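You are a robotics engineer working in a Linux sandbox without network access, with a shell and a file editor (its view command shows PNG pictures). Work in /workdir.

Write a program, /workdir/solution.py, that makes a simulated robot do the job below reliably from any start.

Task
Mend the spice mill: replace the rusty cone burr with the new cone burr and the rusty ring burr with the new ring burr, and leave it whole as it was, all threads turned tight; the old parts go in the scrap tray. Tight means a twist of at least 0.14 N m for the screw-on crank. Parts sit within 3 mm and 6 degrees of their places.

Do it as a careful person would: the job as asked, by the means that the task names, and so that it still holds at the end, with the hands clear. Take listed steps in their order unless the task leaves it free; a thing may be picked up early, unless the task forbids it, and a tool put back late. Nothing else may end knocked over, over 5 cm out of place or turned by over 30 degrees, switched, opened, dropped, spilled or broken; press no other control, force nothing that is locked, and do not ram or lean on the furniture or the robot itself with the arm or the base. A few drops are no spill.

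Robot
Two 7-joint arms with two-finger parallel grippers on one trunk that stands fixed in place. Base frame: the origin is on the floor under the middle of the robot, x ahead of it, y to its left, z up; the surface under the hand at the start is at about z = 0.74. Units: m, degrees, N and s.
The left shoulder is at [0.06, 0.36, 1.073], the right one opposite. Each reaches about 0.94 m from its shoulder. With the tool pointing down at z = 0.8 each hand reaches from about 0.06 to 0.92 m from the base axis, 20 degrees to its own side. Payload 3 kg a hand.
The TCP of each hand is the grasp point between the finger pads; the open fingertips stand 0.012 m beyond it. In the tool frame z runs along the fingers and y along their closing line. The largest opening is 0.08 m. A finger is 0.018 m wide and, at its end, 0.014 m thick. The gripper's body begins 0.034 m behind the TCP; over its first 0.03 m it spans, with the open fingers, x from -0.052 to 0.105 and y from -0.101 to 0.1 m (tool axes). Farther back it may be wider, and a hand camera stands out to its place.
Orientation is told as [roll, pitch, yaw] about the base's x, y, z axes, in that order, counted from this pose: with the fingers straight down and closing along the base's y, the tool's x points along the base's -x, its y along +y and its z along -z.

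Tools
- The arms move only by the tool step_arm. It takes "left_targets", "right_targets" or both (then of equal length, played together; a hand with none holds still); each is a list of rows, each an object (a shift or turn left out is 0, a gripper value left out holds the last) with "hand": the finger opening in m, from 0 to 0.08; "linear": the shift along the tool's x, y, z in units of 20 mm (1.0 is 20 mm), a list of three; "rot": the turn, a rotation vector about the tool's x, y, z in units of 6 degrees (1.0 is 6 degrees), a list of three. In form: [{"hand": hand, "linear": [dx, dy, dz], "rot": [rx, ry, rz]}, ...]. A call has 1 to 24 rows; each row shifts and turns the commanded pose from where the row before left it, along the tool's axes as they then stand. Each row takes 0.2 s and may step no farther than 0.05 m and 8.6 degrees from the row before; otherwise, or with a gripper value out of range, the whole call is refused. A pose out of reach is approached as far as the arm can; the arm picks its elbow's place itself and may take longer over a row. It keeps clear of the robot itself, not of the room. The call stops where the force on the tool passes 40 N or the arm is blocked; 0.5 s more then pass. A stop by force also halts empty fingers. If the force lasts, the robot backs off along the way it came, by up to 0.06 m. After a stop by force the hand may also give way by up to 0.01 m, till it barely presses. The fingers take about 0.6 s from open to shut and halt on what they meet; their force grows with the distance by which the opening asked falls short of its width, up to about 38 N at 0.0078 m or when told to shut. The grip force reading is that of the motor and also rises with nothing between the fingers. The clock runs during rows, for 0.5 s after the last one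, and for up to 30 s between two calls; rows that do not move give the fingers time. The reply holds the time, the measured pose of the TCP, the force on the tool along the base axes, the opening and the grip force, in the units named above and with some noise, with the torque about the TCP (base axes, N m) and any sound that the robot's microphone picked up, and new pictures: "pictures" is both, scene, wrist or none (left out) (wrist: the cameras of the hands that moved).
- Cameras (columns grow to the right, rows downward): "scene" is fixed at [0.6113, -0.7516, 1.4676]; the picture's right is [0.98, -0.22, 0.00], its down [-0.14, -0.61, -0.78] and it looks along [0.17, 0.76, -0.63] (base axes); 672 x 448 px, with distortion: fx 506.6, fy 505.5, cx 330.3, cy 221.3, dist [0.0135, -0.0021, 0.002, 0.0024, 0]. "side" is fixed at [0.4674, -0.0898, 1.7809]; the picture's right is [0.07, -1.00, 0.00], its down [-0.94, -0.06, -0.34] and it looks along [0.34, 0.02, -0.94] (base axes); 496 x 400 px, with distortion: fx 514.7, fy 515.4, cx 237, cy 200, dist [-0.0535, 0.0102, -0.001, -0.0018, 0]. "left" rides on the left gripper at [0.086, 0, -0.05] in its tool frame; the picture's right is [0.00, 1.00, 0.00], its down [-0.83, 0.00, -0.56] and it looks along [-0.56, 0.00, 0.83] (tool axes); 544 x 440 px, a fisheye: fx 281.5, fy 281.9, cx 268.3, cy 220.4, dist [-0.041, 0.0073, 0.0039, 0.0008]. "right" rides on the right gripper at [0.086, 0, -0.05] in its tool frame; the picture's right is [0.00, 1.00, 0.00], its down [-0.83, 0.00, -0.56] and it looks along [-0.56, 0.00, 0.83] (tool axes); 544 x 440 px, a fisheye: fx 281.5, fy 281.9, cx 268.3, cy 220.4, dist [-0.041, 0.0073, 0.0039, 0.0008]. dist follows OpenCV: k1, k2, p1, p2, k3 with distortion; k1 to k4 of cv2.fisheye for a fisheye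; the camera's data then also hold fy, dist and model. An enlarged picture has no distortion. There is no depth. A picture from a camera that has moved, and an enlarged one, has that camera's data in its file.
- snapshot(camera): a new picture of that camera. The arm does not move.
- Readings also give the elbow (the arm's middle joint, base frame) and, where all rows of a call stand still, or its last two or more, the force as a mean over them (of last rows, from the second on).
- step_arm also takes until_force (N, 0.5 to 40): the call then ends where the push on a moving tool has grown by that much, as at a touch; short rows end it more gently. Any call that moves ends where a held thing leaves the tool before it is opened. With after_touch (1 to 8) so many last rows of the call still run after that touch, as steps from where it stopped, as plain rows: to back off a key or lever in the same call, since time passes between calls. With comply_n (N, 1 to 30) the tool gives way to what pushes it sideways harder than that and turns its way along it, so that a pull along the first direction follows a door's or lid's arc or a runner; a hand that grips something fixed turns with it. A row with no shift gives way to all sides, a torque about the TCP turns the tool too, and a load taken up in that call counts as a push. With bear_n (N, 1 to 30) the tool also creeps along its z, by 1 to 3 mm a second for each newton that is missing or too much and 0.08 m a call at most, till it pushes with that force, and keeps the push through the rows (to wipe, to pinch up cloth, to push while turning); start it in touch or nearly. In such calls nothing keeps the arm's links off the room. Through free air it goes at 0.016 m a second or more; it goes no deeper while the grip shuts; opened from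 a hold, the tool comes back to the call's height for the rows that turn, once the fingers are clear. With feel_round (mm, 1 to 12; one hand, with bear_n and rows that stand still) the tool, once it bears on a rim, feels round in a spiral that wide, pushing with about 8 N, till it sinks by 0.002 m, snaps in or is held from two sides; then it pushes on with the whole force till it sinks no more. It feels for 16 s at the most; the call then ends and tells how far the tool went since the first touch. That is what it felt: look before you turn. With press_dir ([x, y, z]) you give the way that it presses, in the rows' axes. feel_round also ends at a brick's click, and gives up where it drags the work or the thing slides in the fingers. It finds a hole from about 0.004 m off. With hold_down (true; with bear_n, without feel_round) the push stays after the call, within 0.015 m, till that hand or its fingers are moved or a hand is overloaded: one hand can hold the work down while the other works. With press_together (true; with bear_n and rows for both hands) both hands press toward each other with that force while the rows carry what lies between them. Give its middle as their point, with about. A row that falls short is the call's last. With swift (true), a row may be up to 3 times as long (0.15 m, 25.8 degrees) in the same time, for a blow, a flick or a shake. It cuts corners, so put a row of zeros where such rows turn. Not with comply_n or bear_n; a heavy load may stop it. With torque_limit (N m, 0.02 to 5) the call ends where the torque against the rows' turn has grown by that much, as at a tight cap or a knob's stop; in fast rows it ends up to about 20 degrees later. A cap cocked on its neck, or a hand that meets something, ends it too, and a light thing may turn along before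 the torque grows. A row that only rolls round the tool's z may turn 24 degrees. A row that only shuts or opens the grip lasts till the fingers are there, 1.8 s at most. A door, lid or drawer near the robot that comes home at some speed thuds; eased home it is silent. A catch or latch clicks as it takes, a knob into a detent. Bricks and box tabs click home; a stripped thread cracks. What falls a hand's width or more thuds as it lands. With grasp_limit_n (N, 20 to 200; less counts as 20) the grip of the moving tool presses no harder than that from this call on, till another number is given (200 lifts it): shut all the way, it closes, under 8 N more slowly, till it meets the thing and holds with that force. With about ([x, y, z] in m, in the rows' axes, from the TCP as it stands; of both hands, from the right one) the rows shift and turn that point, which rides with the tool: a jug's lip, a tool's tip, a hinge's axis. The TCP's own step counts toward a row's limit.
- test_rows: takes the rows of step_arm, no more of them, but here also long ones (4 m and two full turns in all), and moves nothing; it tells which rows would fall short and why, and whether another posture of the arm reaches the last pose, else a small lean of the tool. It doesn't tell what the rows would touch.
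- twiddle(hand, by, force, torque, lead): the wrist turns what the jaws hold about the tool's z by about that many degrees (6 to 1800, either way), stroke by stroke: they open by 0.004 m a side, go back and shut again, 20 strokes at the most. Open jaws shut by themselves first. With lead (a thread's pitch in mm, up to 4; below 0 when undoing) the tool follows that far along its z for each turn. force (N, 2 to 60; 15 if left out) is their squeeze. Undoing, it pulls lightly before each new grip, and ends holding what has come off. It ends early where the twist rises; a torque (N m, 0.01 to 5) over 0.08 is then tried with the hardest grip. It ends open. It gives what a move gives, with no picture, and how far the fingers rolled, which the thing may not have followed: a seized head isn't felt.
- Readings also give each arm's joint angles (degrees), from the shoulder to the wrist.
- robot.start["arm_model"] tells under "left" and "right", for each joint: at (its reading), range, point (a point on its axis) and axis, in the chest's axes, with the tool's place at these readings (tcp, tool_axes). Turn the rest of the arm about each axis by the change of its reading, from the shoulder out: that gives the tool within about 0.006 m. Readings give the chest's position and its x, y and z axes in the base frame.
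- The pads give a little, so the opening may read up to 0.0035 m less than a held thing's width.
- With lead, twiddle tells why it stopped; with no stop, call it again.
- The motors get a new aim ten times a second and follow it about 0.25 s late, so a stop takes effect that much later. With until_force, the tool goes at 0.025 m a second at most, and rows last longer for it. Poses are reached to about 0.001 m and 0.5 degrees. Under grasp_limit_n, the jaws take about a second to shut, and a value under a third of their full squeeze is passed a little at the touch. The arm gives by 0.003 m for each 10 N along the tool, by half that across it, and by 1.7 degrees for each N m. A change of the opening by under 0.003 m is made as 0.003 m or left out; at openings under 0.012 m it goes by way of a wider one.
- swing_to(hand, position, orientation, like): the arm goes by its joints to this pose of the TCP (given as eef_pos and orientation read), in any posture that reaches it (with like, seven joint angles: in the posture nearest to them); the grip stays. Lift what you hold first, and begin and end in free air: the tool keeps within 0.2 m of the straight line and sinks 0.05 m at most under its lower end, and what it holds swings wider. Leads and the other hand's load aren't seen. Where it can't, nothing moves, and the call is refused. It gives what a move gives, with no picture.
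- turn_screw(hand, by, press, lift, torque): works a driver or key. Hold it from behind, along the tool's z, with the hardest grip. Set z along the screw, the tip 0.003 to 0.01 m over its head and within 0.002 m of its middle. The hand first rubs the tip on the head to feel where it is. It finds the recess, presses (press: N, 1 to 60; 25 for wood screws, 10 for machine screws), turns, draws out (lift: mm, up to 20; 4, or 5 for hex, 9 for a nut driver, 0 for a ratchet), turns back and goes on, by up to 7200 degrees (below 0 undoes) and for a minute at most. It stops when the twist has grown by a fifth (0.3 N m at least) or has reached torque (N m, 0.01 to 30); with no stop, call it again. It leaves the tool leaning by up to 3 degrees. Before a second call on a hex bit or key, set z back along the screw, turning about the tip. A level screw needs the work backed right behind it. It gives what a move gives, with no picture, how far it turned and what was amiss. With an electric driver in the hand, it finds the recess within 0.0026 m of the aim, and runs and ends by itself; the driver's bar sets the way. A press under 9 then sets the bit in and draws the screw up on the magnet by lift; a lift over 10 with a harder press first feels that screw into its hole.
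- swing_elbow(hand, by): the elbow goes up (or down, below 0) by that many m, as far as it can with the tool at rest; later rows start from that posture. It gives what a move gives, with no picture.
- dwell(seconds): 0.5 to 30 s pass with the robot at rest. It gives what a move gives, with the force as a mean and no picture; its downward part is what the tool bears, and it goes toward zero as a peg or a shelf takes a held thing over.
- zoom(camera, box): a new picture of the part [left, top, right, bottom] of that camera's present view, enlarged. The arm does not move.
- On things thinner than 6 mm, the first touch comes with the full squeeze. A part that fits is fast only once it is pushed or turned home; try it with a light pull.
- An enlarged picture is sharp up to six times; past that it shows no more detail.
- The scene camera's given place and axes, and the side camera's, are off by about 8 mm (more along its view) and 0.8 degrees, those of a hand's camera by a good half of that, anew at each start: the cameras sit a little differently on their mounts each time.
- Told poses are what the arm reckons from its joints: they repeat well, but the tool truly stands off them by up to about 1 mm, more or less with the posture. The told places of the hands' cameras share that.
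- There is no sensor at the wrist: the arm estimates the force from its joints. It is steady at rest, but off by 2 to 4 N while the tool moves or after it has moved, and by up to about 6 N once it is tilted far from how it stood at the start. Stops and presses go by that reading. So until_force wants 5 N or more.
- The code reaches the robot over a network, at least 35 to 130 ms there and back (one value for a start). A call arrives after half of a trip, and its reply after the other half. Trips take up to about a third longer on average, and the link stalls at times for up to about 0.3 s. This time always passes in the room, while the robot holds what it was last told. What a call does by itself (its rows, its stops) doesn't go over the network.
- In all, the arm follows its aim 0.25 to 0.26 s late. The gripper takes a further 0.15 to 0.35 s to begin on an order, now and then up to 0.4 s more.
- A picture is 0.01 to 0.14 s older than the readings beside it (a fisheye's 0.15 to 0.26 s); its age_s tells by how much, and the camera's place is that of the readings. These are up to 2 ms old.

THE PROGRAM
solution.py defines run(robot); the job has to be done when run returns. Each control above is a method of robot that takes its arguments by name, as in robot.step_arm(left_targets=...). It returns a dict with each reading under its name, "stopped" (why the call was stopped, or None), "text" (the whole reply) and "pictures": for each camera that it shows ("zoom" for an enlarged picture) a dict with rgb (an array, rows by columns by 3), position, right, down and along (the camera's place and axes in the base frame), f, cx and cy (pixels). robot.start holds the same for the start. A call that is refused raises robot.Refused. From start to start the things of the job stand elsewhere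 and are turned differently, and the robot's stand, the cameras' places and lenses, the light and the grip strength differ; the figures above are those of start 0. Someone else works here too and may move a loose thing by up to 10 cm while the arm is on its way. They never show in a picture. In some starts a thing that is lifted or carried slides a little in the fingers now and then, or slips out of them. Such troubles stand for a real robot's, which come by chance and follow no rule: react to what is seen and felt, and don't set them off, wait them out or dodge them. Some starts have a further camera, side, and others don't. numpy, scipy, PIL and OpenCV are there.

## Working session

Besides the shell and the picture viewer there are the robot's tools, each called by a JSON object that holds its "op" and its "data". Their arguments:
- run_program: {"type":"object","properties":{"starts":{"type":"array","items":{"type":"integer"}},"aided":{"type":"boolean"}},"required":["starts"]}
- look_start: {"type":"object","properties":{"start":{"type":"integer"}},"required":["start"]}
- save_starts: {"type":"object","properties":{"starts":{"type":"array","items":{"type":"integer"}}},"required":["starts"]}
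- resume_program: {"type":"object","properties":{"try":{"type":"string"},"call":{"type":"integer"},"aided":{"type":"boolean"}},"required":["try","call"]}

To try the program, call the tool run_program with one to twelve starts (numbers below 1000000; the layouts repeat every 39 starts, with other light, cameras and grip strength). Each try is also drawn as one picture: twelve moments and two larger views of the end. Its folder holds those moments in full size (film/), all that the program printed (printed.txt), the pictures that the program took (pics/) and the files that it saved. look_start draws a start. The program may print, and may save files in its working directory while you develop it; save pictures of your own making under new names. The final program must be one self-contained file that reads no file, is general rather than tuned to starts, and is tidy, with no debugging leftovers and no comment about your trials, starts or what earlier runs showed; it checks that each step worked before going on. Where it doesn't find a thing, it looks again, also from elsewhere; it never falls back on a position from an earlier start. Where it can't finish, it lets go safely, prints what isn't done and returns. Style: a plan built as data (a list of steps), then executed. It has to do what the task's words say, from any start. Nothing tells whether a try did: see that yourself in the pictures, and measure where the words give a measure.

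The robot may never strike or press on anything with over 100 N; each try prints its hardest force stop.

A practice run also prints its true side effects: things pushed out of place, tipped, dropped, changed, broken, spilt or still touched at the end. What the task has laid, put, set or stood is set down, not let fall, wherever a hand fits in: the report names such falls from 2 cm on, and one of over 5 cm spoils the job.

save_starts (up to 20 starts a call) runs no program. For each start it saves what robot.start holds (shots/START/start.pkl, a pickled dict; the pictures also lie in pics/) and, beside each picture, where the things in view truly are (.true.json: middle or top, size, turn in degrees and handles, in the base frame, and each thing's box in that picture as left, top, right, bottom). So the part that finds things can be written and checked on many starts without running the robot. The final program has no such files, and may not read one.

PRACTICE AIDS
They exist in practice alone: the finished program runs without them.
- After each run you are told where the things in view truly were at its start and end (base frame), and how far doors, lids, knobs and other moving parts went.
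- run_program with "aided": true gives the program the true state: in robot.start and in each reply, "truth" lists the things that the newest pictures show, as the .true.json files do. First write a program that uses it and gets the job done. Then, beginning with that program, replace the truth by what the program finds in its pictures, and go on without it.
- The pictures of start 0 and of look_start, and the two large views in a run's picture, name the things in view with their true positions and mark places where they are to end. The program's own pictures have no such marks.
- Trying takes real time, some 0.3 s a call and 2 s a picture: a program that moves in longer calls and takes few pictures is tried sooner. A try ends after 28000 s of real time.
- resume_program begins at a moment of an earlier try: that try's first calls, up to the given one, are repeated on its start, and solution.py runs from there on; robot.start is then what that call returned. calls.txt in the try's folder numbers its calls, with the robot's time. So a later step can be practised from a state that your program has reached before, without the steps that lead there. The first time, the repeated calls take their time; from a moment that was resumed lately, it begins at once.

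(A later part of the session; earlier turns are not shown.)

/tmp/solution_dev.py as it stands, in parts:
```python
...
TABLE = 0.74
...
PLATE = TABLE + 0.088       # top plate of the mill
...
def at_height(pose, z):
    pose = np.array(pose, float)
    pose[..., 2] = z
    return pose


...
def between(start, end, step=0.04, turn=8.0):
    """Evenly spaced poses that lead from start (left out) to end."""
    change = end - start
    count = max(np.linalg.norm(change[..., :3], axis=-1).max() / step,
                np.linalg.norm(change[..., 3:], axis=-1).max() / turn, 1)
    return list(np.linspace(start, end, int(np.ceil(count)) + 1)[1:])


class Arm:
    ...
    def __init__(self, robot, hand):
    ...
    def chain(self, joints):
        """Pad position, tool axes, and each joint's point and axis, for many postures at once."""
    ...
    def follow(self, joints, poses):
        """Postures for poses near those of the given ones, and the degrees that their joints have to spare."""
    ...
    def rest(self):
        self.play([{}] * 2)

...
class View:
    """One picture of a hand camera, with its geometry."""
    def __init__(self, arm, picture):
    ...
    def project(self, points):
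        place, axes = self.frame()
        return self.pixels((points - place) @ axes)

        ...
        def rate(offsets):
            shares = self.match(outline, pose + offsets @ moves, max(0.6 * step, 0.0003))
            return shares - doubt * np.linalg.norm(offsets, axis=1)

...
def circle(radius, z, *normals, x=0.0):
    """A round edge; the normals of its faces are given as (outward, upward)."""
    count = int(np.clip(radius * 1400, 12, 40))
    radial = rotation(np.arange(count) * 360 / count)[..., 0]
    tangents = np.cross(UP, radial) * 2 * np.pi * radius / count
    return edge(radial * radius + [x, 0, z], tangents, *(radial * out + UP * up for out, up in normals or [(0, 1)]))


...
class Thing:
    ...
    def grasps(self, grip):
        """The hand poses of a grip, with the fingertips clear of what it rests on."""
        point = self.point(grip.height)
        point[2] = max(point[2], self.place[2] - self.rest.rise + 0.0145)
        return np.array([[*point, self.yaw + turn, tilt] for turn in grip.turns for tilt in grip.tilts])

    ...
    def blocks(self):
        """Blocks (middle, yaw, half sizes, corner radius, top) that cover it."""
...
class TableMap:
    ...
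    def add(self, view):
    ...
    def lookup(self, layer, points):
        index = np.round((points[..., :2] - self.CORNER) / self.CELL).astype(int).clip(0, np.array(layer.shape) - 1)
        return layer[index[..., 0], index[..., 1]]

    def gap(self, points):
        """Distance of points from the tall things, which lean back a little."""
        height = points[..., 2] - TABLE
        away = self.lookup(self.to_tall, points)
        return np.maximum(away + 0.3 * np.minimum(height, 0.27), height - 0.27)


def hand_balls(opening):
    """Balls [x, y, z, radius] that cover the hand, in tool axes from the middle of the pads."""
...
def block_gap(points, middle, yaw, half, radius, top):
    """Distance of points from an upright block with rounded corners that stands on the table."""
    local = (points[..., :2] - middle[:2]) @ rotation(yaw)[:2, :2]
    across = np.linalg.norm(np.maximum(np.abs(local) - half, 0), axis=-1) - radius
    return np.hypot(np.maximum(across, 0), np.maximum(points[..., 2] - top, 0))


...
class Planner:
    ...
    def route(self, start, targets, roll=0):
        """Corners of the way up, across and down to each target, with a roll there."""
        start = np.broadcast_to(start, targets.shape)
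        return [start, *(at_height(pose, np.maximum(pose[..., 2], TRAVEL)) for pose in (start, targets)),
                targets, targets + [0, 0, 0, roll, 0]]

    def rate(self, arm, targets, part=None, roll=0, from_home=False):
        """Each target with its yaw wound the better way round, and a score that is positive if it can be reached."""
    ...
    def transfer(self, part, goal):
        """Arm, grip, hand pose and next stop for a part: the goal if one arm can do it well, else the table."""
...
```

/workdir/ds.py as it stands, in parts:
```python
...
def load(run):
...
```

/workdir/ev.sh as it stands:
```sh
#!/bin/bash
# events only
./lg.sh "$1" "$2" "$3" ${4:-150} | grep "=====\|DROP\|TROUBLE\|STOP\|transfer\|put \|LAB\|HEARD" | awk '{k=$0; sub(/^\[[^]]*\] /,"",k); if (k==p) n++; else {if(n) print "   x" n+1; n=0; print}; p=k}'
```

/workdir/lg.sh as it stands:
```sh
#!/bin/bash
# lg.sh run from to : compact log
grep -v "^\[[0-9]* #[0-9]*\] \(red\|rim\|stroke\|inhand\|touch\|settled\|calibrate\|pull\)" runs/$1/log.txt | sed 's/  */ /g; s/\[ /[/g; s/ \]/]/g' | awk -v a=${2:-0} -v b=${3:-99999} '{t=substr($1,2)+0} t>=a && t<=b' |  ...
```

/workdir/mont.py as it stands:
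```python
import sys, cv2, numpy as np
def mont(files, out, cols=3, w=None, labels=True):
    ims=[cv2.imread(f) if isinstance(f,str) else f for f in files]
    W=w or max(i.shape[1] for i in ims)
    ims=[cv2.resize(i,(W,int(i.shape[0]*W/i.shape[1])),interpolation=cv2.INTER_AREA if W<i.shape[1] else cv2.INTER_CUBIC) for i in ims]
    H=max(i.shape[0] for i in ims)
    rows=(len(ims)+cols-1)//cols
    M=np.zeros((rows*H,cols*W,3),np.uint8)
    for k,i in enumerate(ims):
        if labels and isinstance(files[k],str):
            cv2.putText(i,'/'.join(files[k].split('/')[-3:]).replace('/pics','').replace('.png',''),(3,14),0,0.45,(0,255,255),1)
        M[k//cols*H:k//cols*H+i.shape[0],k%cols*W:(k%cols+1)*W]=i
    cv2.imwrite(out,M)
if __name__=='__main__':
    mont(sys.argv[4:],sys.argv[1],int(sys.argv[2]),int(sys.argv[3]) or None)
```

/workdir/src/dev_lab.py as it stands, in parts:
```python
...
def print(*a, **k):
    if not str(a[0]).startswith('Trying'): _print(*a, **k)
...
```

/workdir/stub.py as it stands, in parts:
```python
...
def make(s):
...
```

{"op": "run_program", "data": {"starts": [40,42,44,45,47,48,50,51,53,54,56,58]}}

```text
start 40: the program ran to its end; ended at 698 s after 476 calls; force stops 0; side effects: none; picture: runs/040_start40/film.png
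truly, at the start (base frame, m): spice mill middle [0.569, -0.043, 0.824], turned -82.0 degrees; new cone burr middle [0.773, -0.311, 0.761], turned -4.0 degrees; new ring burr middle [0.65, -0.191, 0.752], turned 51.0 degrees; hopper middle [0.572, -0.042, 0.865], turned -82.0 degrees; screw-on crank middle [0.602, -0.039, 0.915], turned -82.0 degrees; rusty cone burr middle [0.572, -0.042, 0.849], turned -82.0 degrees; rusty ring burr middle [0.572, -0.042, 0.84], turned -82.0 degrees; scrap top [0.675, 0.27, 0.744], turned -90.0 degrees; scrap tray middle [0.675, 0.27, 0.752], turned -90.0 degrees
truly, at the end (base frame, m): spice mill middle [0.569, -0.043, 0.824], turned -82.0 degrees; new cone burr middle [0.572, -0.042, 0.849], turned -7.0 degrees; new ring burr middle [0.572, -0.042, 0.84], turned 52.0 degrees; hopper middle [0.572, -0.041, 0.865], turned -86.0 degrees; screw-on crank middle [0.602, -0.047, 0.915], turned -100.0 degrees; rusty cone burr middle [0.635, 0.252, 0.765], turned 123.0 degrees; rusty ring burr middle [0.675, 0.289, 0.756], turned -14.0 degrees; scrap top [0.676, 0.27, 0.744], turned -90.0 degrees; scrap tray middle [0.676, 0.27, 0.752], turned -90.0 degrees
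The mill is mended.

start 42: the program ran to its end; ended at 839 s after 571 calls; force stops 0; side effects: none; picture: runs/040_start42/film.png
truly, at the start (base frame, m): spice mill middle [0.649, -0.116, 0.824], turned -104.0 degrees; new cone burr middle [0.596, -0.326, 0.761], turned -107.0 degrees; new ring burr middle [0.778, -0.186, 0.752], turned -175.0 degrees; hopper middle [0.652, -0.116, 0.865], turned -104.0 degrees; screw-on crank middle [0.681, -0.123, 0.915], turned -104.0 degrees; rusty cone burr middle [0.652, -0.116, 0.849], turned -104.0 degrees; rusty ring burr middle [0.652, -0.116, 0.84], turned -104.0 degrees; scrap top [0.675, 0.22, 0.744], turned -90.0 degrees
truly, at the end (base frame, m): spice mill middle [0.649, -0.116, 0.824], turned -104.0 degrees; new cone burr middle [0.652, -0.117, 0.849], turned -119.0 degrees; new ring burr middle [0.778, -0.186, 0.752], turned -175.0 degrees; hopper middle [0.486, 0.069, 0.771], turned -180.0 degrees; screw-on crank middle [0.529, -0.554, 0.759], turned -165.0 degrees; rusty cone burr middle [0.636, 0.202, 0.765], turned 67.0 degrees; rusty ring burr middle [0.675, 0.237, 0.756], turned -84.0 degrees; scrap top [0.675, 0.22, 0.744], turned -90.0 degrees
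Trying again: no arm can take the new ring.
Trying again: the new ring has been moved.
Trying again: the new ring is not where it was.
Trying again: no arm can take the new ring.
Trying again: the new ring has been moved.
Trying again: the new ring has been moved.
Trying again: the new ring has been moved.
Trying again: the new ring has been moved.
Trying again: the new ring is not where it was.
Trying again: the new ring is not in the right hand.
Trying again: the new ring is not in the right hand.
Trying again: the new ring is not in the right hand.
Trying again: the new ring is not in the right hand.
Trying again: the new ring is not in the right hand.
Trying again: the new ring is not in the right hand.
Trying again: the new ring is not in the right hand.
Trying again: the new ring is not in the right hand.
Trying again: the new ring is not in the right hand.
Trying again: the new ring is not in the right hand.
Trying again: the new ring is not in the right hand.
Stopped: the new ring did not get to the mill. Not done: [('move', 'new ring', 'mill'), ('move', 'hopper', 'mill'), ('move', 'crank', 'mill'), ('withdraw',)]

start 44: the program ran to its end; ended at 665 s after 456 calls; force stops 0; side effects: none; picture: runs/040_start44/film.png
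truly, at the start (base frame, m): spice mill middle [0.632, 0.054, 0.824], turned -94.0 degrees; new cone burr middle [0.761, -0.216, 0.761], turned -91.0 degrees; new ring burr middle [0.627, -0.187, 0.752], turned -150.0 degrees; hopper middle [0.635, 0.054, 0.865], turned -94.0 degrees; screw-on crank middle [0.666, 0.052, 0.915], turned -94.0 degrees; rusty cone burr middle [0.635, 0.054, 0.849], turned -94.0 degrees; rusty ring burr middle [0.635, 0.054, 0.84], turned -94.0 degrees; scrap top [0.675, 0.22, 0.744], turned -90.0 degrees
truly, at the end (base frame, m): spice mill middle [0.632, 0.055, 0.824], turned -94.0 degrees; new cone burr middle [0.636, 0.054, 0.849], turned -91.0 degrees; new ring burr middle [0.636, 0.055, 0.84], turned -153.0 degrees; hopper middle [0.636, 0.055, 0.865], turned -97.0 degrees; screw-on crank middle [0.666, 0.051, 0.915], turned -96.0 degrees; rusty cone burr middle [0.715, 0.201, 0.765], turned -4.0 degrees; rusty ring burr middle [0.675, 0.237, 0.756], turned -34.0 degrees; scrap top [0.675, 0.22, 0.744], turned -90.0 degrees
The mill is mended.

start 45: the program ran to its end; ended at 661 s after 451 calls; force stops 0; side effects: none; picture: runs/040_start45/film.png
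truly, at the start (base frame, m): spice mill middle [0.726, -0.084, 0.824], turned -84.0 degrees; new cone burr middle [0.597, -0.132, 0.761], turned 43.0 degrees; new ring burr middle [0.606, -0.23, 0.752], turned -78.0 degrees; hopper middle [0.729, -0.083, 0.865], turned -84.0 degrees; screw-on crank middle [0.759, -0.08, 0.915], turned -84.0 degrees; rusty cone burr middle [0.729, -0.083, 0.849], turned -84.0 degrees; rusty ring burr middle [0.729, -0.083, 0.84], turned -84.0 degrees; scrap top [0.725, 0.17, 0.744], turned -90.0 degrees
truly, at the end (base frame, m): spice mill middle [0.726, -0.083, 0.824], turned -84.0 degrees; new cone burr middle [0.73, -0.082, 0.849], turned 53.0 degrees; new ring burr middle [0.73, -0.082, 0.84], turned -78.0 degrees; hopper middle [0.729, -0.082, 0.865], turned -85.0 degrees; screw-on crank middle [0.76, -0.081, 0.915], turned -86.0 degrees; rusty cone burr middle [0.685, 0.152, 0.765], turned 66.0 degrees; rusty ring burr middle [0.725, 0.188, 0.756], turned -84.0 degrees; scrap top [0.725, 0.17, 0.744], turned -90.0 degrees
The mill is mended.

start 47: the program ran to its end; ended at 789 s after 526 calls; force stops 0; side effects: none; picture: runs/040_start47/film.png
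truly, at the start (base frame, m): spice mill middle [0.62, -0.058, 0.824], turned -103.0 degrees; new cone burr middle [0.745, -0.001, 0.761], turned -82.0 degrees; new ring burr middle [0.587, -0.221, 0.752], turned -161.0 degrees; hopper middle [0.623, -0.058, 0.865], turned -103.0 degrees; screw-on crank middle [0.653, -0.065, 0.915], turned -103.0 degrees; rusty cone burr middle [0.623, -0.058, 0.849], turned -103.0 degrees; rusty ring burr middle [0.623, -0.058, 0.84], turned -103.0 degrees; scrap top [0.675, 0.22, 0.744], turned -90.0 degrees; scrap tray middle [0.675, 0.22, 0.752], turned -90.0 degrees
truly, at the end (base frame, m): spice mill middle [0.62, -0.058, 0.824], turned -103.0 degrees; new cone burr middle [0.623, -0.058, 0.849], turned -139.0 degrees; new ring burr middle [0.623, -0.058, 0.84], turned -161.0 degrees; hopper middle [0.623, -0.057, 0.865], turned -103.0 degrees; screw-on crank middle [0.653, -0.066, 0.915], turned -105.0 degrees; rusty cone burr middle [0.635, 0.202, 0.765], turned 87.0 degrees; rusty ring burr middle [0.675, 0.239, 0.756], turned -63.0 degrees; scrap top [0.675, 0.22, 0.744], turned -90.0 degrees
Trying again: the new cone is not where it was.
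The mill is mended.

start 48: the program ran to its end; ended at 673 s after 469 calls; force stops 0; side effects: none; picture: runs/040_start48/film.png
truly, at the start (base frame, m): spice mill middle [0.606, -0.019, 0.824], turned -106.0 degrees; new cone burr middle [0.617, -0.194, 0.761], turned -132.0 degrees; new ring burr middle [0.471, -0.143, 0.752], turned 120.0 degrees; hopper middle [0.609, -0.019, 0.865], turned -106.0 degrees; screw-on crank middle [0.638, -0.028, 0.915], turned -106.0 degrees; rusty cone burr middle [0.609, -0.019, 0.849], turned -106.0 degrees; rusty ring burr middle [0.609, -0.019, 0.84], turned -106.0 degrees; scrap top [0.675, 0.22, 0.744], turned -90.0 degrees; scrap tray middle [0.675, 0.22, 0.752], turned -90.0 degrees
truly, at the end (base frame, m): spice mill middle [0.606, -0.018, 0.824], turned -106.0 degrees; new cone burr middle [0.609, -0.02, 0.849], turned -134.0 degrees; new ring burr middle [0.609, -0.02, 0.84], turned 120.0 degrees; hopper middle [0.609, -0.02, 0.865], turned -107.0 degrees; screw-on crank middle [0.638, -0.028, 0.915], turned -107.0 degrees; rusty cone burr middle [0.636, 0.202, 0.765], turned 94.0 degrees; rusty ring burr middle [0.675, 0.237, 0.756], turned -46.0 degrees; scrap top [0.675, 0.22, 0.744], turned -90.0 degrees
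The mill is mended.

start 50: the program ran to its end; ended at 644 s after 440 calls; force stops 0; side effects: none; picture: runs/040_start50/film.png
truly, at the start (base frame, m): spice mill middle [0.532, 0.027, 0.824], turned -138.0 degrees; new cone burr middle [0.579, -0.119, 0.761], turned -67.0 degrees; new ring burr middle [0.479, -0.266, 0.752], turned 7.0 degrees; hopper middle [0.534, 0.025, 0.865], turned -138.0 degrees; screw-on crank middle [0.555, 0.002, 0.915], turned -138.0 degrees; rusty cone burr middle [0.534, 0.025, 0.849], turned -138.0 degrees; rusty ring burr middle [0.534, 0.025, 0.84], turned -138.0 degrees; scrap top [0.575, 0.27, 0.744], turned -90.0 degrees; scrap tray middle [0.575, 0.27, 0.752], turned -90.0 degrees
truly, at the end (base frame, m): spice mill middle [0.533, 0.027, 0.824], turned -138.0 degrees; new cone burr middle [0.535, 0.024, 0.849], turned -67.0 degrees; new ring burr middle [0.535, 0.025, 0.84], turned 8.0 degrees; hopper middle [0.535, 0.024, 0.865], turned -138.0 degrees; screw-on crank middle [0.554, 0.002, 0.915], turned -140.0 degrees; rusty cone burr middle [0.615, 0.251, 0.765], turned -179.0 degrees; rusty ring burr middle [0.576, 0.288, 0.756], turned -58.0 degrees; scrap top [0.575, 0.27, 0.744], turned -90.0 degrees; scrap tray middle [0.575, 0.27, 0.752], turned -90.0 degrees
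The mill is mended.

start 51: the program ran to its end; ended at 728 s after 500 calls; force stops 0; side effects: none; picture: runs/040_start51/film.png
truly, at the start (base frame, m): spice mill middle [0.588, 0.016, 0.824], turned -93.0 degrees; new cone burr middle [0.561, -0.196, 0.761], turned 177.0 degrees; new ring burr middle [0.705, -0.119, 0.752], turned -79.0 degrees; hopper middle [0.591, 0.016, 0.865], turned -93.0 degrees; screw-on crank middle [0.621, 0.014, 0.915], turned -93.0 degrees; rusty cone burr middle [0.591, 0.016, 0.849], turned -93.0 degrees; rusty ring burr middle [0.591, 0.016, 0.84], turned -93.0 degrees; scrap top [0.725, 0.27, 0.744], turned -90.0 degrees; scrap tray middle [0.725, 0.27, 0.752], turned -90.0 degrees
truly, at the end (base frame, m): spice mill middle [0.588, 0.016, 0.824], turned -93.0 degrees; new cone burr middle [0.591, 0.015, 0.849], turned 177.0 degrees; new ring burr middle [0.592, 0.015, 0.84], turned -79.0 degrees; hopper middle [0.592, 0.015, 0.865], turned -93.0 degrees; screw-on crank middle [0.622, 0.013, 0.915], turned -94.0 degrees; rusty cone burr middle [0.686, 0.252, 0.765], turned 117.0 degrees; rusty ring burr middle [0.725, 0.287, 0.756], turned -23.0 degrees; scrap top [0.726, 0.27, 0.744], turned -90.0 degrees
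Trying again: the new cone is not where it was.
The mill is mended.

start 53: the program ran to its end; ended at 672 s after 453 calls; force stops 0; side effects: none; picture: runs/040_start53/film.png
truly, at the start (base frame, m): spice mill middle [0.769, 0.029, 0.824], turned -41.0 degrees; new cone burr middle [0.593, 0.006, 0.761], turned 124.0 degrees; new ring burr middle [0.789, -0.175, 0.752], turned 25.0 degrees; hopper middle [0.771, 0.031, 0.865], turned -41.0 degrees; screw-on crank middle [0.791, 0.055, 0.915], turned -41.0 degrees; rusty cone burr middle [0.771, 0.031, 0.849], turned -41.0 degrees; rusty ring burr middle [0.771, 0.031, 0.84], turned -41.0 degrees; scrap top [0.725, 0.27, 0.744], turned -90.0 degrees
truly, at the end (base frame, m): spice mill middle [0.769, 0.029, 0.824], turned -41.0 degrees; new cone burr middle [0.77, 0.032, 0.849], turned 141.0 degrees; new ring burr middle [0.771, 0.032, 0.84], turned 25.0 degrees; hopper middle [0.771, 0.032, 0.865], turned -40.0 degrees; screw-on crank middle [0.744, 0.046, 0.916], turned 62.0 degrees; rusty cone burr middle [0.685, 0.253, 0.765], turned 100.0 degrees; rusty ring burr middle [0.726, 0.287, 0.756], turned -41.0 degrees; scrap top [0.725, 0.27, 0.744], turned -90.0 degrees
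The mill is mended.

start 54: the program ran to its end; ended at 711 s after 495 calls; force stops 0; side effects: none; picture: runs/040_start54/film.png
truly, at the start (base frame, m): spice mill middle [0.538, -0.092, 0.824], turned -87.0 degrees; new cone burr middle [0.669, -0.22, 0.761], turned 177.0 degrees; new ring burr middle [0.469, -0.332, 0.752], turned 143.0 degrees; hopper middle [0.541, -0.092, 0.865], turned -87.0 degrees; screw-on crank middle [0.571, -0.09, 0.915], turned -87.0 degrees; rusty cone burr middle [0.541, -0.092, 0.849], turned -87.0 degrees; rusty ring burr middle [0.541, -0.092, 0.84], turned -87.0 degrees; scrap top [0.625, 0.22, 0.744], turned -90.0 degrees; scrap tray middle [0.625, 0.22, 0.752], turned -90.0 degrees
truly, at the end (base frame, m): spice mill middle [0.538, -0.092, 0.824], turned -88.0 degrees; new cone burr middle [0.54, -0.091, 0.849], turned 179.0 degrees; new ring burr middle [0.54, -0.092, 0.84], turned 143.0 degrees; hopper middle [0.54, -0.092, 0.865], turned -88.0 degrees; screw-on crank middle [0.571, -0.089, 0.916], turned -84.0 degrees; rusty cone burr middle [0.586, 0.202, 0.765], turned 142.0 degrees; rusty ring burr middle [0.624, 0.237, 0.756], turned -18.0 degrees; scrap top [0.625, 0.22, 0.744], turned -90.0 degrees; scrap tray middle [0.625, 0.22, 0.752], turned -90.0 degrees
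Trying again: the hopper is not in the right hand.
The mill is mended.

start 56: the program ran to its end; ended at 651 s after 435 calls; force stops 0; side effects: none; picture: runs/040_start56/film.png
truly, at the start (base frame, m): spice mill middle [0.633, -0.096, 0.824], turned -36.0 degrees; new cone burr middle [0.794, -0.245, 0.761], turned 75.0 degrees; new ring burr middle [0.726, -0.391, 0.752], turned -18.0 degrees; hopper middle [0.635, -0.093, 0.865], turned -36.0 degrees; screw-on crank middle [0.652, -0.069, 0.915], turned -36.0 degrees; rusty cone burr middle [0.635, -0.093, 0.849], turned -36.0 degrees; rusty ring burr middle [0.635, -0.093, 0.84], turned -36.0 degrees; scrap top [0.725, 0.17, 0.744], turned -90.0 degrees
truly, at the end (base frame, m): spice mill middle [0.633, -0.096, 0.824], turned -36.0 degrees; new cone burr middle [0.634, -0.093, 0.849], turned 73.0 degrees; new ring burr middle [0.634, -0.094, 0.84], turned -18.0 degrees; hopper middle [0.634, -0.094, 0.865], turned -36.0 degrees; screw-on crank middle [0.651, -0.068, 0.916], turned -34.0 degrees; rusty cone burr middle [0.685, 0.152, 0.765], turned 147.0 degrees; rusty ring burr middle [0.725, 0.19, 0.756], turned -6.0 degrees; scrap top [0.725, 0.17, 0.744], turned -90.0 degrees
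The mill is mended.

start 58: the program ran to its end; ended at 649 s after 422 calls; force stops 0; side effects: none; picture: runs/040_start58/film.png
truly, at the start (base frame, m): spice mill middle [0.741, -0.129, 0.824], turned -135.0 degrees; new cone burr middle [0.752, -0.412, 0.761], turned 12.0 degrees; new ring burr middle [0.745, -0.3, 0.752], turned -84.0 degrees; hopper middle [0.743, -0.131, 0.865], turned -135.0 degrees; screw-on crank middle [0.765, -0.153, 0.915], turned -135.0 degrees; rusty cone burr middle [0.743, -0.131, 0.849], turned -135.0 degrees; rusty ring burr middle [0.743, -0.131, 0.84], turned -135.0 degrees; scrap top [0.725, 0.17, 0.744], turned -90.0 degrees; scrap tray middle [0.725, 0.17, 0.752], turned -90.0 degrees
truly, at the end (base frame, m): spice mill middle [0.742, -0.129, 0.824], turned -135.0 degrees; new cone burr middle [0.744, -0.132, 0.849], turned 16.0 degrees; new ring burr middle [0.744, -0.132, 0.84], turned -83.0 degrees; hopper middle [0.744, -0.132, 0.865], turned -136.0 degrees; screw-on crank middle [0.765, -0.153, 0.915], turned -136.0 degrees; rusty cone burr middle [0.685, 0.187, 0.765], turned -146.0 degrees; rusty ring burr middle [0.726, 0.152, 0.756], turned -65.0 degrees; scrap top [0.725, 0.17, 0.744], turned -90.0 degrees
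The mill is mended.
```

```bash
cd /workdir; grep -n "find\|red " runs/040_start42/log.txt | sed 's/  */ /g' | cut -c1-150 | head -30; echo; awk '/put crank mill/{f=1} f' runs/040_start53/log.txt | sed 's/  */ /g' | cut -c1-150;  for s in 54 56 40; do echo == $s; awk '/put crank mill/{f=1} f' runs/040_start$s/log.txt | grep "stroke\|touch\|feel\|inhand" | sed 's/  */ /g' | cut -c1-100; done
```

```text
1:[4 #6] find mill table [ 0.654 -0.124 0.74 ] 0.5 [ 0.658 -0.117 0.731 -13.399 0. 0. ]
22:[63 #44] find tray table [0.678 0.22 0.74 ] 0.72 [0.675 0.218 0.74 0.005 0. 0. ]
23:[63 #46] find new ring table [ 0.782 -0.196 0.74 ] 0.62 [ 0.78 -0.186 0.74 0. 0. 0. ]
24:[63 #46] red new ring -0.05
25:[63 #48] find new cone table [ 0.594 -0.324 0.74 ] 0.73 [ 0.598 -0.326 0.74 0. 0. 0. ]
26:[63 #48] red new cone 0.04
87:[431 #264] find new ring table [ 0.774 -0.18 0.74 ] 0.61 [ 0.779 -0.185 0.74 0. 0. 0. ]
88:[431 #264] red new ring 0.04
89:[431 #265] find new ring table [ 0.78 -0.186 0.74 ] 0.62 [ 0.779 -0.185 0.74 0. 0. 0. ]
90:[431 #265] red new ring 0.04
91:[431 #266] find new ring table [ 0.79 -0.216 0.74 ] 0.64 [ 0.779 -0.185 0.74 0. 0. 0. ]
92:[431 #266] red new ring 0.04
93:[431 #266] find new ring table [ 0.79 -0.216 0.74 ] 0.39 [ 0.779 -0.185 0.764 0. -180. 0. ]
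94:[431 #267] find new ring table [ 0.746 -0.208 0.74 ] 0.59 [ 0.779 -0.185 0.74 0. 0. 0. ]
95:[431 #269] find new ring table [ 0.652 -0.116 0.828] 0.42 [ 0.655 -0.122 0.852 0. -180. 0. ]
96:[431 #269] find new ring table [ 0.652 -0.116 0.828] 0.5 [ 0.693 -0.102 0.851 165.585 -90. 0. ]
97:[431 #269] red new ring -0.02
105:[476 #292] find new ring mill [ 0.652 -0.116 0.828] 0.4 [ 0.651 -0.116 0.828 346.249 0. 0. ]
106:[476 #293] find new ring table [ 0.652 -0.116 0.828] 0.39 [ 0.651 -0.116 0.852 346.249 -180. 0. ]
107:[476 #294] find new ring table [ 0.778 -0.184 0.74 ] 0.62 [ 0.779 -0.186 0.74 346.249 0. 0. ]
108:[476 #294] red new ring 0.01
109:[476 #294] find new ring table [ 0.778 -0.184 0.74 ] 0.39 [ 0.778 -0.185 0.764 346.249 -180. 0. ]
111:[488 #302] find new ring table [ 0.774 -0.184 0.74 ] 0.62 [ 0.779 -0.185 0.74 346.249 0. 0. ]
112:[488 #303] find new ring table [ 0.779 -0.186 0.74 ] 0.65 [ 0.779 -0.185 0.74 346.249 0. 0. ]
113:[488 #304] find new ring table [ 0.77 -0.144 0.74 ] 0.62 [ 0.779 -0.185 0.74 346.249 0. 0. ]
114:[488 #305] find new ring table [ 0.774 -0.088 0.74 ] 0.37 [ 0.749 -0.1 0.763 348.411 -90. 0. ]
115:[488 #307] find new ring table [ 0.652 -0.116 0.828] 0.43 [ 0.655 -0.122 0.852 346.249 -180. 0. ]
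116:[488 #307] red new ring -0.02
117:[488 #307] find new ring table [ 0.652 -0.116 0.828] 0.47 [ 0.693 -0.102 0.851 526.034 -90. 0. ]
118:[488 #307] red new ring -0.02

[518 #338] put crank mill [ 0.77 0.032 0.921 -25.529 0. ]
[522 #340] sight mill 0.67 [0.315 0.436 0. 0.231 0. 0. ]
[522 #341] inhand crank 0.59 [-1.739 0.156 1.459] -0.38 w 0.03
[525 #343] inhand crank 0.55 [-1.527 0.062 1.18 ] 0.0 w 0.03
[531 #348] touch True 0.89
[534 #349] stroke 0.5 [ 0.771 0.031 0.921 -205.6 0.1 ] None
[548 #356] stroke 1.25 [ 0.77 0.032 0.919 -205.7 0.1 ] None
[550 #358] pull True 0.0
[565 #366] stroke 2.0 [ 0.77 0.032 0.919 -206.1 0.1 ] None
[577 #372] stroke 2.29 [ 0.771 0.031 0.919 -38.4 0.3 ] stopped in row 5 (left hand): the torque grew by the amount 
[590 #380] stroke 2.95 [ 0.771 0.031 0.918 -193.6 0.2 ] None
[601 #386] stroke 3.62 [ 0.77 0.032 0.918 -194. 0. ] None
[610 #391] stroke 4.29 [ 0.77 0.032 0.917 -194.8 0.1 ] None
[623 #397] stroke 4.95 [ 0.77 0.032 0.915 -195.3 -0.1 ] None
[638 #404] stroke 5.36 [ 0.771 0.031 0.915 -102.8 0. ] stopped in row 13 (left hand): the torque grew by the amount
[653 #412] stroke 5.65 [ 0.771 0.031 0.914 -61.7 0.1 ] stopped in row 10 (left hand): the torque grew by the amount
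[662 #417] sight crank 0.55 [ -0.951 -0.895 0. 102.11 0. 0. ]
[662 #417] settled 1.31 0
== 54
[546 #371] inhand crank 0.64 [-0.397 0.031 1.073] 0.0 w 0.03
[550 #374] inhand crank 0.63 [-0.57 0.09 0.878] 0.35 w 0.03
[557 #379] touch True 1.48
[559 #380] stroke 0.42 [ 0.541 -0.091 0.922 -42.3 0.1 ] None
[573 #387] stroke 1.08 [ 0.542 -0.093 0.921 -42.3 -0.2 ] None
[584 #393] stroke 1.75 [ 0.542 -0.092 0.92 -42.4 -0.1 ] None
[598 #403] stroke 1.91 [ 0.54 -0.091 0.92 139.7 0. ] stopped in row 3 (right hand): the torque grew 
[613 #411] stroke 2.66 [ 0.542 -0.093 0.919 -46. -0.3 ] None
[623 #417] stroke 2.79 [ 0.54 -0.092 0.918 177.2 0.2 ] stopped in row 4 (right hand): the torque gre
[636 #425] stroke 3.46 [ 0.542 -0.092 0.918 -38.3 -0.2 ] None
[648 #432] stroke 4.13 [ 0.542 -0.093 0.916 -38.4 -0.1 ] None
[665 #439] stroke 4.77 [ 0.542 -0.092 0.916 -30.8 -0.5 ] stopped in row 20 (right hand): the torque 
[679 #445] stroke 5.44 [ 0.542 -0.092 0.914 -36.3 -0.1 ] None
[694 #452] stroke 5.92 [ 0.543 -0.091 0.915 29.7 -0.1 ] stopped in row 15 (right hand): the torque g
== 56
[513 #331] inhand crank 0.68 [ 0.032 -0. 0.195] -0.59 w 0.03
[518 #334] inhand crank 0.68 [-0.443 0.35 1.136] -0.59 w 0.03
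[522 #337] touch True 1.73
[524 #338] stroke 0.5 [ 0.635 -0.093 0.922 -51.5 -0.1 ] None
[535 #344] stroke 1.17 [ 0.635 -0.094 0.92 -52.1 0.2 ] None
[546 #349] stroke 1.83 [ 0.636 -0.094 0.919 -53. -0.2 ] None
[561 #358] stroke 2.5 [ 0.635 -0.094 0.919 -53.6 0.1 ] None
[570 #363] stroke 3.17 [ 0.635 -0.094 0.918 -54.1 0.1 ] None
[581 #368] stroke 3.92 [ 0.635 -0.094 0.917 -54.9 0. ] None
[593 #374] stroke 4.67 [ 0.635 -0.094 0.916 -55.5 -0.1 ] None
[610 #381] stroke 5.42 [ 0.635 -0.094 0.915 -55.9 0.1 ] None
[623 #388] stroke 5.67 [ 0.634 -0.093 0.914 124.1 0.2 ] stopped in row 9 (right hand): the torque gr
[636 #395] stroke 5.96 [ 0.634 -0.092 0.914 104.2 0. ] stopped in row 10 (right hand): the torque gr
== 40
[539 #360] inhand crank 0.68 [-1.541 -0.297 1.031] 0.0 w 0.03
[544 #363] inhand crank 0.62 [-1.195 -0.028 1.317] -0.44 w 0.03
[550 #368] touch True 2.51
[556 #369] feel 1.41 [ 0.015 -1.296]
[559 #370] stroke 0.42 [ 0.573 -0.042 0.921 -37. 0. ] None
[568 #375] stroke 1.08 [ 0.571 -0.042 0.92 -37.5 0.2 ] None
[580 #382] stroke 1.75 [ 0.572 -0.042 0.919 -37.8 0.3 ] None
[596 #392] stroke 2.42 [ 0.572 -0.042 0.918 -37.8 0. ] None
[605 #397] stroke 3.08 [ 0.572 -0.042 0.918 -38.1 -0.2 ] None
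[615 #402] stroke 3.42 [ 0.572 -0.042 0.917 81.8 0.3 ] stopped in row 7 (right hand): the torque gre
[630 #410] stroke 4.17 [ 0.572 -0.041 0.917 -43.4 0. ] None
[639 #415] stroke 4.32 [ 0.572 -0.042 0.916 142.7 0.3 ] stopped in row 5 (right hand): the torque gr
[657 #423] stroke 4.88 [ 0.572 -0.042 0.916 27. 0. ] stopped in row 18 (right hand): the torque grew
[671 #429] stroke 5.54 [ 0.572 -0.042 0.915 -38.6 0. ] None
[682 #434] stroke 5.99 [ 0.572 -0.042 0.914 41. 0. ] stopped in row 15 (right hand): the torque grew
```

```bash
cd /workdir; ls runs/040_start42/pics | head -40 | tr '\n' ' '; tail -16 runs/040_start53/calls.txt
```

```text
000_left.json 000_left.png 000_right.json 000_right.png 000_scene.json 000_scene.png 000_side.json 000_side.png 003_right.json 003_right.png 004_left.json 004_left.png 005_right.json 005_right.png 006_zoom.json 006_zoom.png 007_zoom.json 007_zoom.png 009_zoom.json 009_zoom.png 013_zoom.json 013_zoom.png 016_zoom.json 016_zoom.png 020_zoom.json 020_zoom.png 023_zoom.json 023_zoom.png 027_zoom.json 027_zoom.png 031_zoom.json 031_zoom.png 032_zoom.json 032_zoom.png 033_zoom.json 033_zoom.png 035_zoom.json 035_zoom.png 042_zoom.json 042_zoom.png 438 645.0 s step_arm
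439 646.2 s step_arm
440 647.3 s step_arm
441 648.9 s step_arm
442 652.9 s step_arm
443 656.6 s step_arm
444 658.5 s step_arm
445 660.1 s step_arm
446 661.5 s step_arm
447 661.5 s zoom
448 663.1 s step_arm
449 664.7 s step_arm
450 666.2 s step_arm
451 667.4 s step_arm
452 669.7 s step_arm
453 671.8 s swing_to
```

```bash
cd /workdir; cat stub.py; cat t_cover.py; ./ev.sh 040_start42 0 500 150 | head -20; ls shots; python3 mont.py m1.png 2 544 runs/040_start42/pics/003_right.png runs/040_start42/pics/004_left.png
```

```text
import json,glob,sys,time,pickle
import vt
for f in 'a_head.py b_arm.py c_view.py d_shapes.py d_things.py e_room.py f_eyes.py g_plan.py h_job.py'.split(): exec(open('/workdir/src/'+f).read())
np.set_printoptions(precision=3, suppress=True, linewidth=200)
def log(*a): pass
class Rb:
    def test_rows(s,**k): return {}
def home(a): a.joints=a.home_joints.copy(); a.pose=a.home.copy()
Arm.go_home=home
def make(s):
    rb=Rb(); rb.start=pickle.load(open(f'/workdir/shots/{s}/start.pkl','rb'))
    T={}
    for f in glob.glob(f'/workdir/shots/{s}/pics/*.true.json'): T.update({t['name']:t for t in json.load(open(f))['things']})
    job=Job(rb)
    for a in job.arms: job.table.add(a.first_view); home(a)
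    for n,t in job.things.items():
        p=vt.tpose(T,n)
        if p is None: p=np.array([*job.mill.place[:2],t.seat,0])
        t.place,t.yaw=p[:3],p[3]; t.built=t.yaw-job.mill.yaw; t.seen=True
    return job
from stub import *
import collections
rng=np.random.default_rng(int(sys.argv[1])); C=collections.Counter(); t0=time.time()
while time.time()-t0<200:
    s=int(rng.integers(0,20)); job=make(s); T=job.things; P=job.planner; arm=job.arms[0]
    for n in ('crank','hopper'):
        T[n].where='hand'; sp=P.free_spots(arm,T[n])[0]; T[n].place=sp; T[n].where='table'
    for _ in range(3):
        name=rng.choice(['crank','hopper','new cone','new ring','rusty ring','rusty cone']); th=T[name]; keep=(th.place,th.where,th.rest,th.yaw)
        base=th.place if rng.random()<0.5 else job.mill.place
        th.rest=th.rests[rng.integers(1,len(th.rests))]; th.where='table'
        for k in range(200):
            th.yaw=rng.uniform(-180,180); th.place=at_height(base+rng.normal(0,0.07,3),TABLE+th.rest.rise)
            pts=th.rest.outline[:,:3]@Rotation.from_euler('ZYZ',th.pose()[3:],degrees=True).as_matrix().T+th.place
            if 0.85>th.place[0]>0.33 and all(block_gap(pts,*b).min()>0.003 for o in T.values() if o is not th for b in o.blocks()): break
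        try: a,g,grasp,stop=P.transfer(th,'table'); r='right' if g.righting else 'shift'
        except Blocked: r='NONE'; 0 and print(s,name,th.rest.lean,th.place.round(2),round(th.yaw),'gaps',{o.name:round(float(min(block_gap(th.point(th.height/2),*b) for b in o.blocks())),3) for o in T.values() if o is not th and apart(o.place,th.place)<0.17 and o.where=='table'},flush=True)
        C[name.split()[-1],th.rest.lean,r]+=1; th.place,th.where,th.rest,th.yaw=keep
print({r:sum(v for k,v in C.items() if k[2]==r) for r in ('right','shift','NONE')},[(k[:2],v) for k,v in C.items() if k[2]=='NONE'])
[63 #48] transfer crank right [0.652 -0.116 0.914 61.196 0.] 0 1 table
[191 #116] put crank table [0.52 -0.525 0.758 0. 0.]
[216 #130] transfer hopper right [0.652 -0.116 0.889 76.452 0.] 0 1 table
[242 #146] put hopper table [0.485 0.07 0.795 0. 0.]
[268 #163] transfer rusty ring left [0.652 -0.116 0.85 60. 45.] 0 1 tray
[293 #178] put rusty ring tray [0.675 0.236 0.766 80. 45.]
[317 #194] transfer rusty cone left [0.652 -0.118 0.865 50. 45.] 0 1 tray
[352 #214] put rusty cone tray [0.634 0.201 0.781 -140. 45.]
[383 #232] transfer new cone right [0.598 -0.326 0.777 0. 45.] 0 1 mill
[402 #245] put new cone mill [0.652 -0.118 0.865 -20. 45.]
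[427 #261] TROUBLE no arm can take the new ring
[431 #270] transfer new ring right [0.712 -0.107 0.851 165.585 -22.] 1 1 table
[451 #276] TROUBLE the new ring has been moved
[464 #282] transfer new ring right [0.713 -0.076 0.851 -13.751 0.] 0 0.15 table
[470 #285] TROUBLE the new ring is not where it was
[476 #296] TROUBLE no arm can take the new ring
[488 #308] transfer new ring right [0.712 -0.107 0.851 166.034 -22.] 1 1 table
0
1
10
11
12
13
14
15
16
17
18
19
2
3
4
43
46
5
6
7
8
9
```

View /workdir/m1.png

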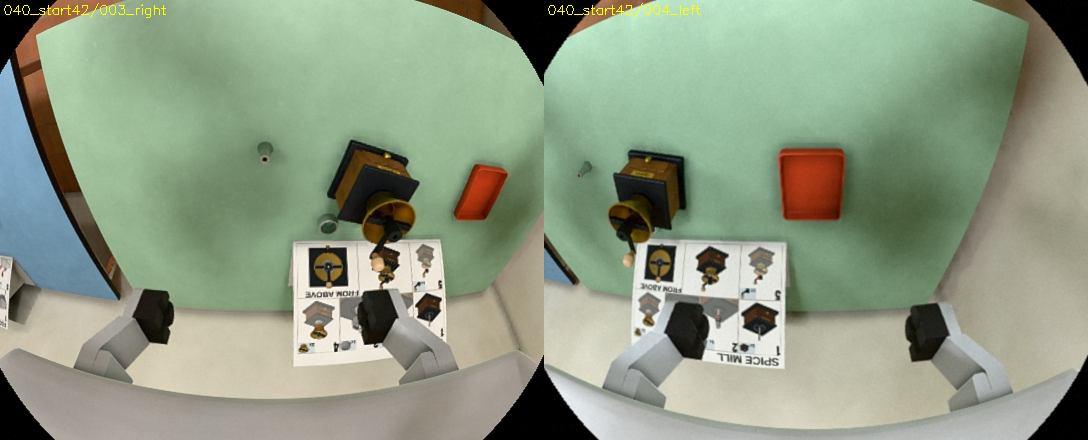

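```bash
cd /workdir; cat > t_42.py <<'EOF'
from stub import *
from PIL import Image
def view(arm,f):
    j=json.load(open(f+'.json')); j['rgb']=np.array(Image.open(f+'.png').convert('RGB')); return View(arm,j)
job=make(3); T=job.things; P=job.planner
job.table.__init__()
R='runs/040_start42/pics/'
job.table.add(view(job.arms[0],R+'003_right')); job.table.add(view(job.arms[1],R+'004_left'))
T['crank'].place=np.array([0.52,-0.525,TABLE]);T['crank'].where='table';T['hopper'].place=np.array([0.485,0.07,TABLE]);T['hopper'].where='table'
for n in('rusty ring','rusty cone'): T[n].place=T['tray'].place; T[n].where='tray'
T['new cone'].where='mill'; T['new cone'].place=at_height(job.mill.place,PLATE)
th=T['new ring']; print(th.place, job.table.lookup(job.table.to_tall,th.place))
im=np.dstack([job.table.to_tall==0,job.table.pale,job.table.bare]).astype(np.uint8)*200
i=np.round((th.place[:2]-job.table.CORNER)/0.004).astype(int); cv2.circle(im,(int(i[1]),int(i[0])),6,(255,255,255),1)
cv2.imwrite('m1.png',cv2.resize(im,None,fx=2,fy=2,interpolation=0))
for arm in job.arms:
    for g in th.rest.grips:
        gr=th.grasps(g); w,s=P.rate(arm,gr,th,from_home=True); k=np.argsort(-s)[:5]; print(arm.hand,g.tilts,[(w[i,3:].round().tolist(),round(s[i],2)) for i in k])
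try: print(P.transfer(th,'mill')[2:])
except Blocked as b: print(b)
EOF
python3 t_42.py; grep -i leaflet -A0 -h runs/040_start42/printed.txt; python3 - <<'EOF'
import json,glob
for s in range(20):
    for f in glob.glob(f'/workdir/shots/{s}/pics/*.true.json'):
        L=[t for t in json.load(open(f))['things'] if 'leaf' in t['name']]
        if L: t=L[0]; print(s,{k:t[k] for k in t if k in('centre','size','yaw','foot_top_z')}); break
EOF
```

```text
[ 0.778 -0.186  0.74 ] 0.064
right [45] [([-95.0, 45.0], np.float64(-0.35)), ([-85.0, 45.0], np.float64(-0.35)), ([-75.0, 45.0], np.float64(-0.35)), ([-65.0, 45.0], np.float64(-0.35)), ([-105.0, 45.0], np.float64(-0.43))]
right [0, -22, 22] [([185.0, 0.0], np.float64(-0.0)), ([175.0, 0.0], np.float64(-0.0)), ([205.0, 0.0], np.float64(-0.13)), ([195.0, 0.0], np.float64(-0.13)), ([165.0, 0.0], np.float64(-0.13))]
left [45] [([255.0, 45.0], np.float64(-3.72)), ([235.0, 45.0], np.float64(-3.74)), ([-355.0, 45.0], np.float64(-30.11)), ([355.0, 45.0], np.float64(-30.11)), ([-345.0, 45.0], np.float64(-30.2))]
left [0, -22, 22] [([355.0, 22.0], np.float64(-3.61)), ([345.0, 22.0], np.float64(-3.62)), ([335.0, 22.0], np.float64(-3.63)), ([265.0, 22.0], np.float64(-3.71)), ([245.0, 22.0], np.float64(-3.73))]
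no arm can take the new ring
```

View /workdir/m1.png

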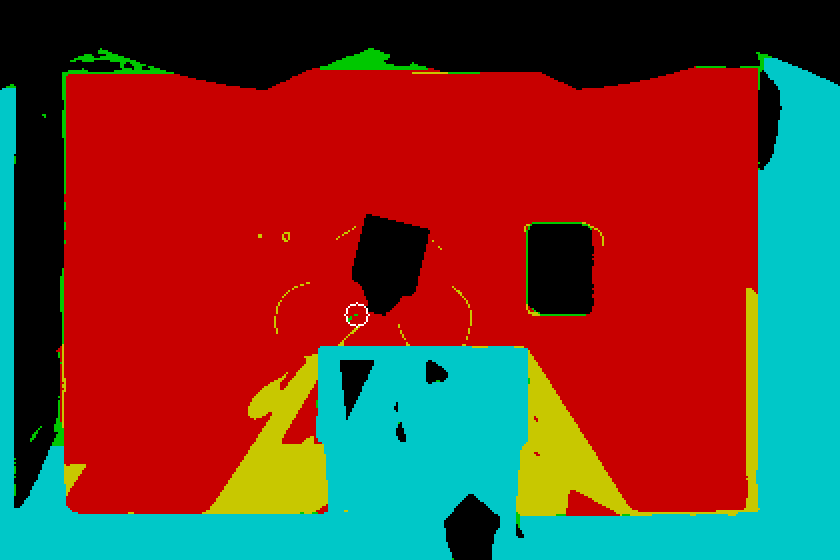

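```bash
cd /workdir; cat >> t_42.py <<'EOF'
v1,v2=view(job.arms[0],R+'003_right'),view(job.arms[1],R+'004_left')
for name,p1,p2 in (('bottom-right',(293,241),(634-544,243)),('bottom-left',(443,241),(786-544,240)),('top-left',(446,356),(785-544,368)),('top-right',(293,366),(631-544,352))):
    r=least_squares(lambda x:np.r_[v1.project(x)-p1,v2.project(x)-p2],[0.9,0,0.8]); print(name,r.x,r.fun)
arm=job.arms[0]
import itertools
for tilt in (0,22,45):
  for yaw in range(-180,200,30):
    tg=np.array([[*th.place[:2],0.762,yaw,tilt]])
    joints=arm.home_joints[None]; cs=P.route(arm.home,tg)
    ms=99
    for leg in range(1,4):
        for poses in between(cs[leg-1],cs[leg],0.04,15):
            joints,sp=arm.follow(joints,poses); ms=min(ms,sp[0])
    place,tool,jp,ja=arm.chain(joints); balls=hand_balls(th.opening)
    fore=[jp[:,4]*(1-b)+jp[:,3]*b+s*ja[:,5] for b in (0,0.3) for s in(-0.06,0.06)]
    pts=np.hstack([place[:,None]+balls[:,:3]@tool.swapaxes(1,2),np.stack(fore,1)])[0]; rad=np.r_[balls[:,3],[0.065]*4]
    gl=job.table.gap(pts)-rad; gm=np.min([block_gap(pts,*b) for b in job.mill.blocks()],0)-rad
    print(tilt,yaw,'spare',round(ms),'leaf',round(gl.min()*1e3),gl.argmin(),'mill',round(gm.min()*1e3),gm.argmin())
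EOF
python3 t_42.py | tail -43
```

```text
bottom-right [ 0.83  -0.265  0.761] [ 0.006  2.345  0.118 -2.771]
bottom-left [0.837 0.156 0.748] [-0.076 -2.252 -0.011  1.932]
top-left [1.007 0.155 1.009] [-1.169 -4.723 -0.161  4.162]
top-right [ 0.994 -0.264  1.007] [ 0.103  3.6    1.064 -4.132]
0 -180 spare -1 leaf -3 16 mill -29 4
0 -150 spare -1 leaf -3 16 mill -29 4
0 -120 spare -1 leaf -3 16 mill -29 4
0 -90 spare 15 leaf -3 16 mill -29 4
0 -60 spare 30 leaf -3 16 mill -17 20
0 -30 spare 30 leaf 21 16 mill -25 20
0 0 spare 30 leaf 30 18 mill -25 20
0 30 spare 30 leaf 21 4 mill -7 16
0 60 spare 30 leaf -3 4 mill -28 16
0 90 spare 30 leaf -3 4 mill -29 16
0 120 spare 30 leaf -3 4 mill 7 16
0 150 spare 30 leaf -2 20 mill 9 25
0 180 spare 30 leaf 2 20 mill 9 25
22 -180 spare -1 leaf 34 2 mill -37 25
22 -150 spare -1 leaf 30 16 mill -29 4
22 -120 spare 2 leaf 3 16 mill -29 4
22 -90 spare 30 leaf -5 16 mill -11 4
22 -60 spare 29 leaf -5 16 mill 19 20
22 -30 spare -1 leaf -1 16 mill 9 20
22 0 spare -1 leaf 18 23 mill -38 25
22 30 spare -1 leaf 21 23 mill -29 12
22 60 spare -1 leaf -5 4 mill -21 16
22 90 spare 30 leaf -5 4 mill -29 16
22 120 spare 30 leaf 3 4 mill -28 25
22 150 spare 30 leaf 19 20 mill -7 19
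22 180 spare 30 leaf 11 20 mill -8 19
45 -180 spare -1 leaf 59 2 mill -25 7
45 -150 spare 12 leaf 39 2 mill -29 4
45 -120 spare 30 leaf 12 16 mill -29 4
45 -90 spare 30 leaf -9 16 mill 3 4
45 -60 spare -1 leaf -20 16 mill -5 0
45 -30 spare -1 leaf 22 23 mill 17 18
45 0 spare -1 leaf 13 25 mill 371 2
45 30 spare -1 leaf 13 25 mill 435 26
45 60 spare -1 leaf 0 23 mill 413 26
45 90 spare 5 leaf -9 4 mill -29 16
45 120 spare 30 leaf 11 4 mill -29 16
45 150 spare 30 leaf 39 0 mill -55 23
45 180 spare 30 leaf 59 2 mill -26 7
```

```bash
cd /workdir; cat > t_leaf.py <<'EOF'
from stub import *
from PIL import Image
from mont import mont
def view(arm,f):
    j=json.load(open(f+'.json')); j['rgb']=np.array(Image.open(f+'.png').convert('RGB')); return View(arm,j)
ims=[]
job=make(3)
for R in sorted(glob.glob('runs/030_start*')+glob.glob('runs/040_start*')):
    job.table.__init__()
    job.table.add(view(job.arms[0],R+'/pics/003_right')); job.table.add(view(job.arms[1],R+'/pics/004_left'))
    im=np.dstack([job.table.to_tall==0,job.table.to_tall==0,job.table.bare]).astype(np.uint8)*200
    cv2.putText(im,R[-2:],(5,25),0,0.9,(255,255,255),2); ims.append(im)
mont(ims,'m1.png',5,240)
EOF
python3 t_leaf.py
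```

```text
(no output)
```

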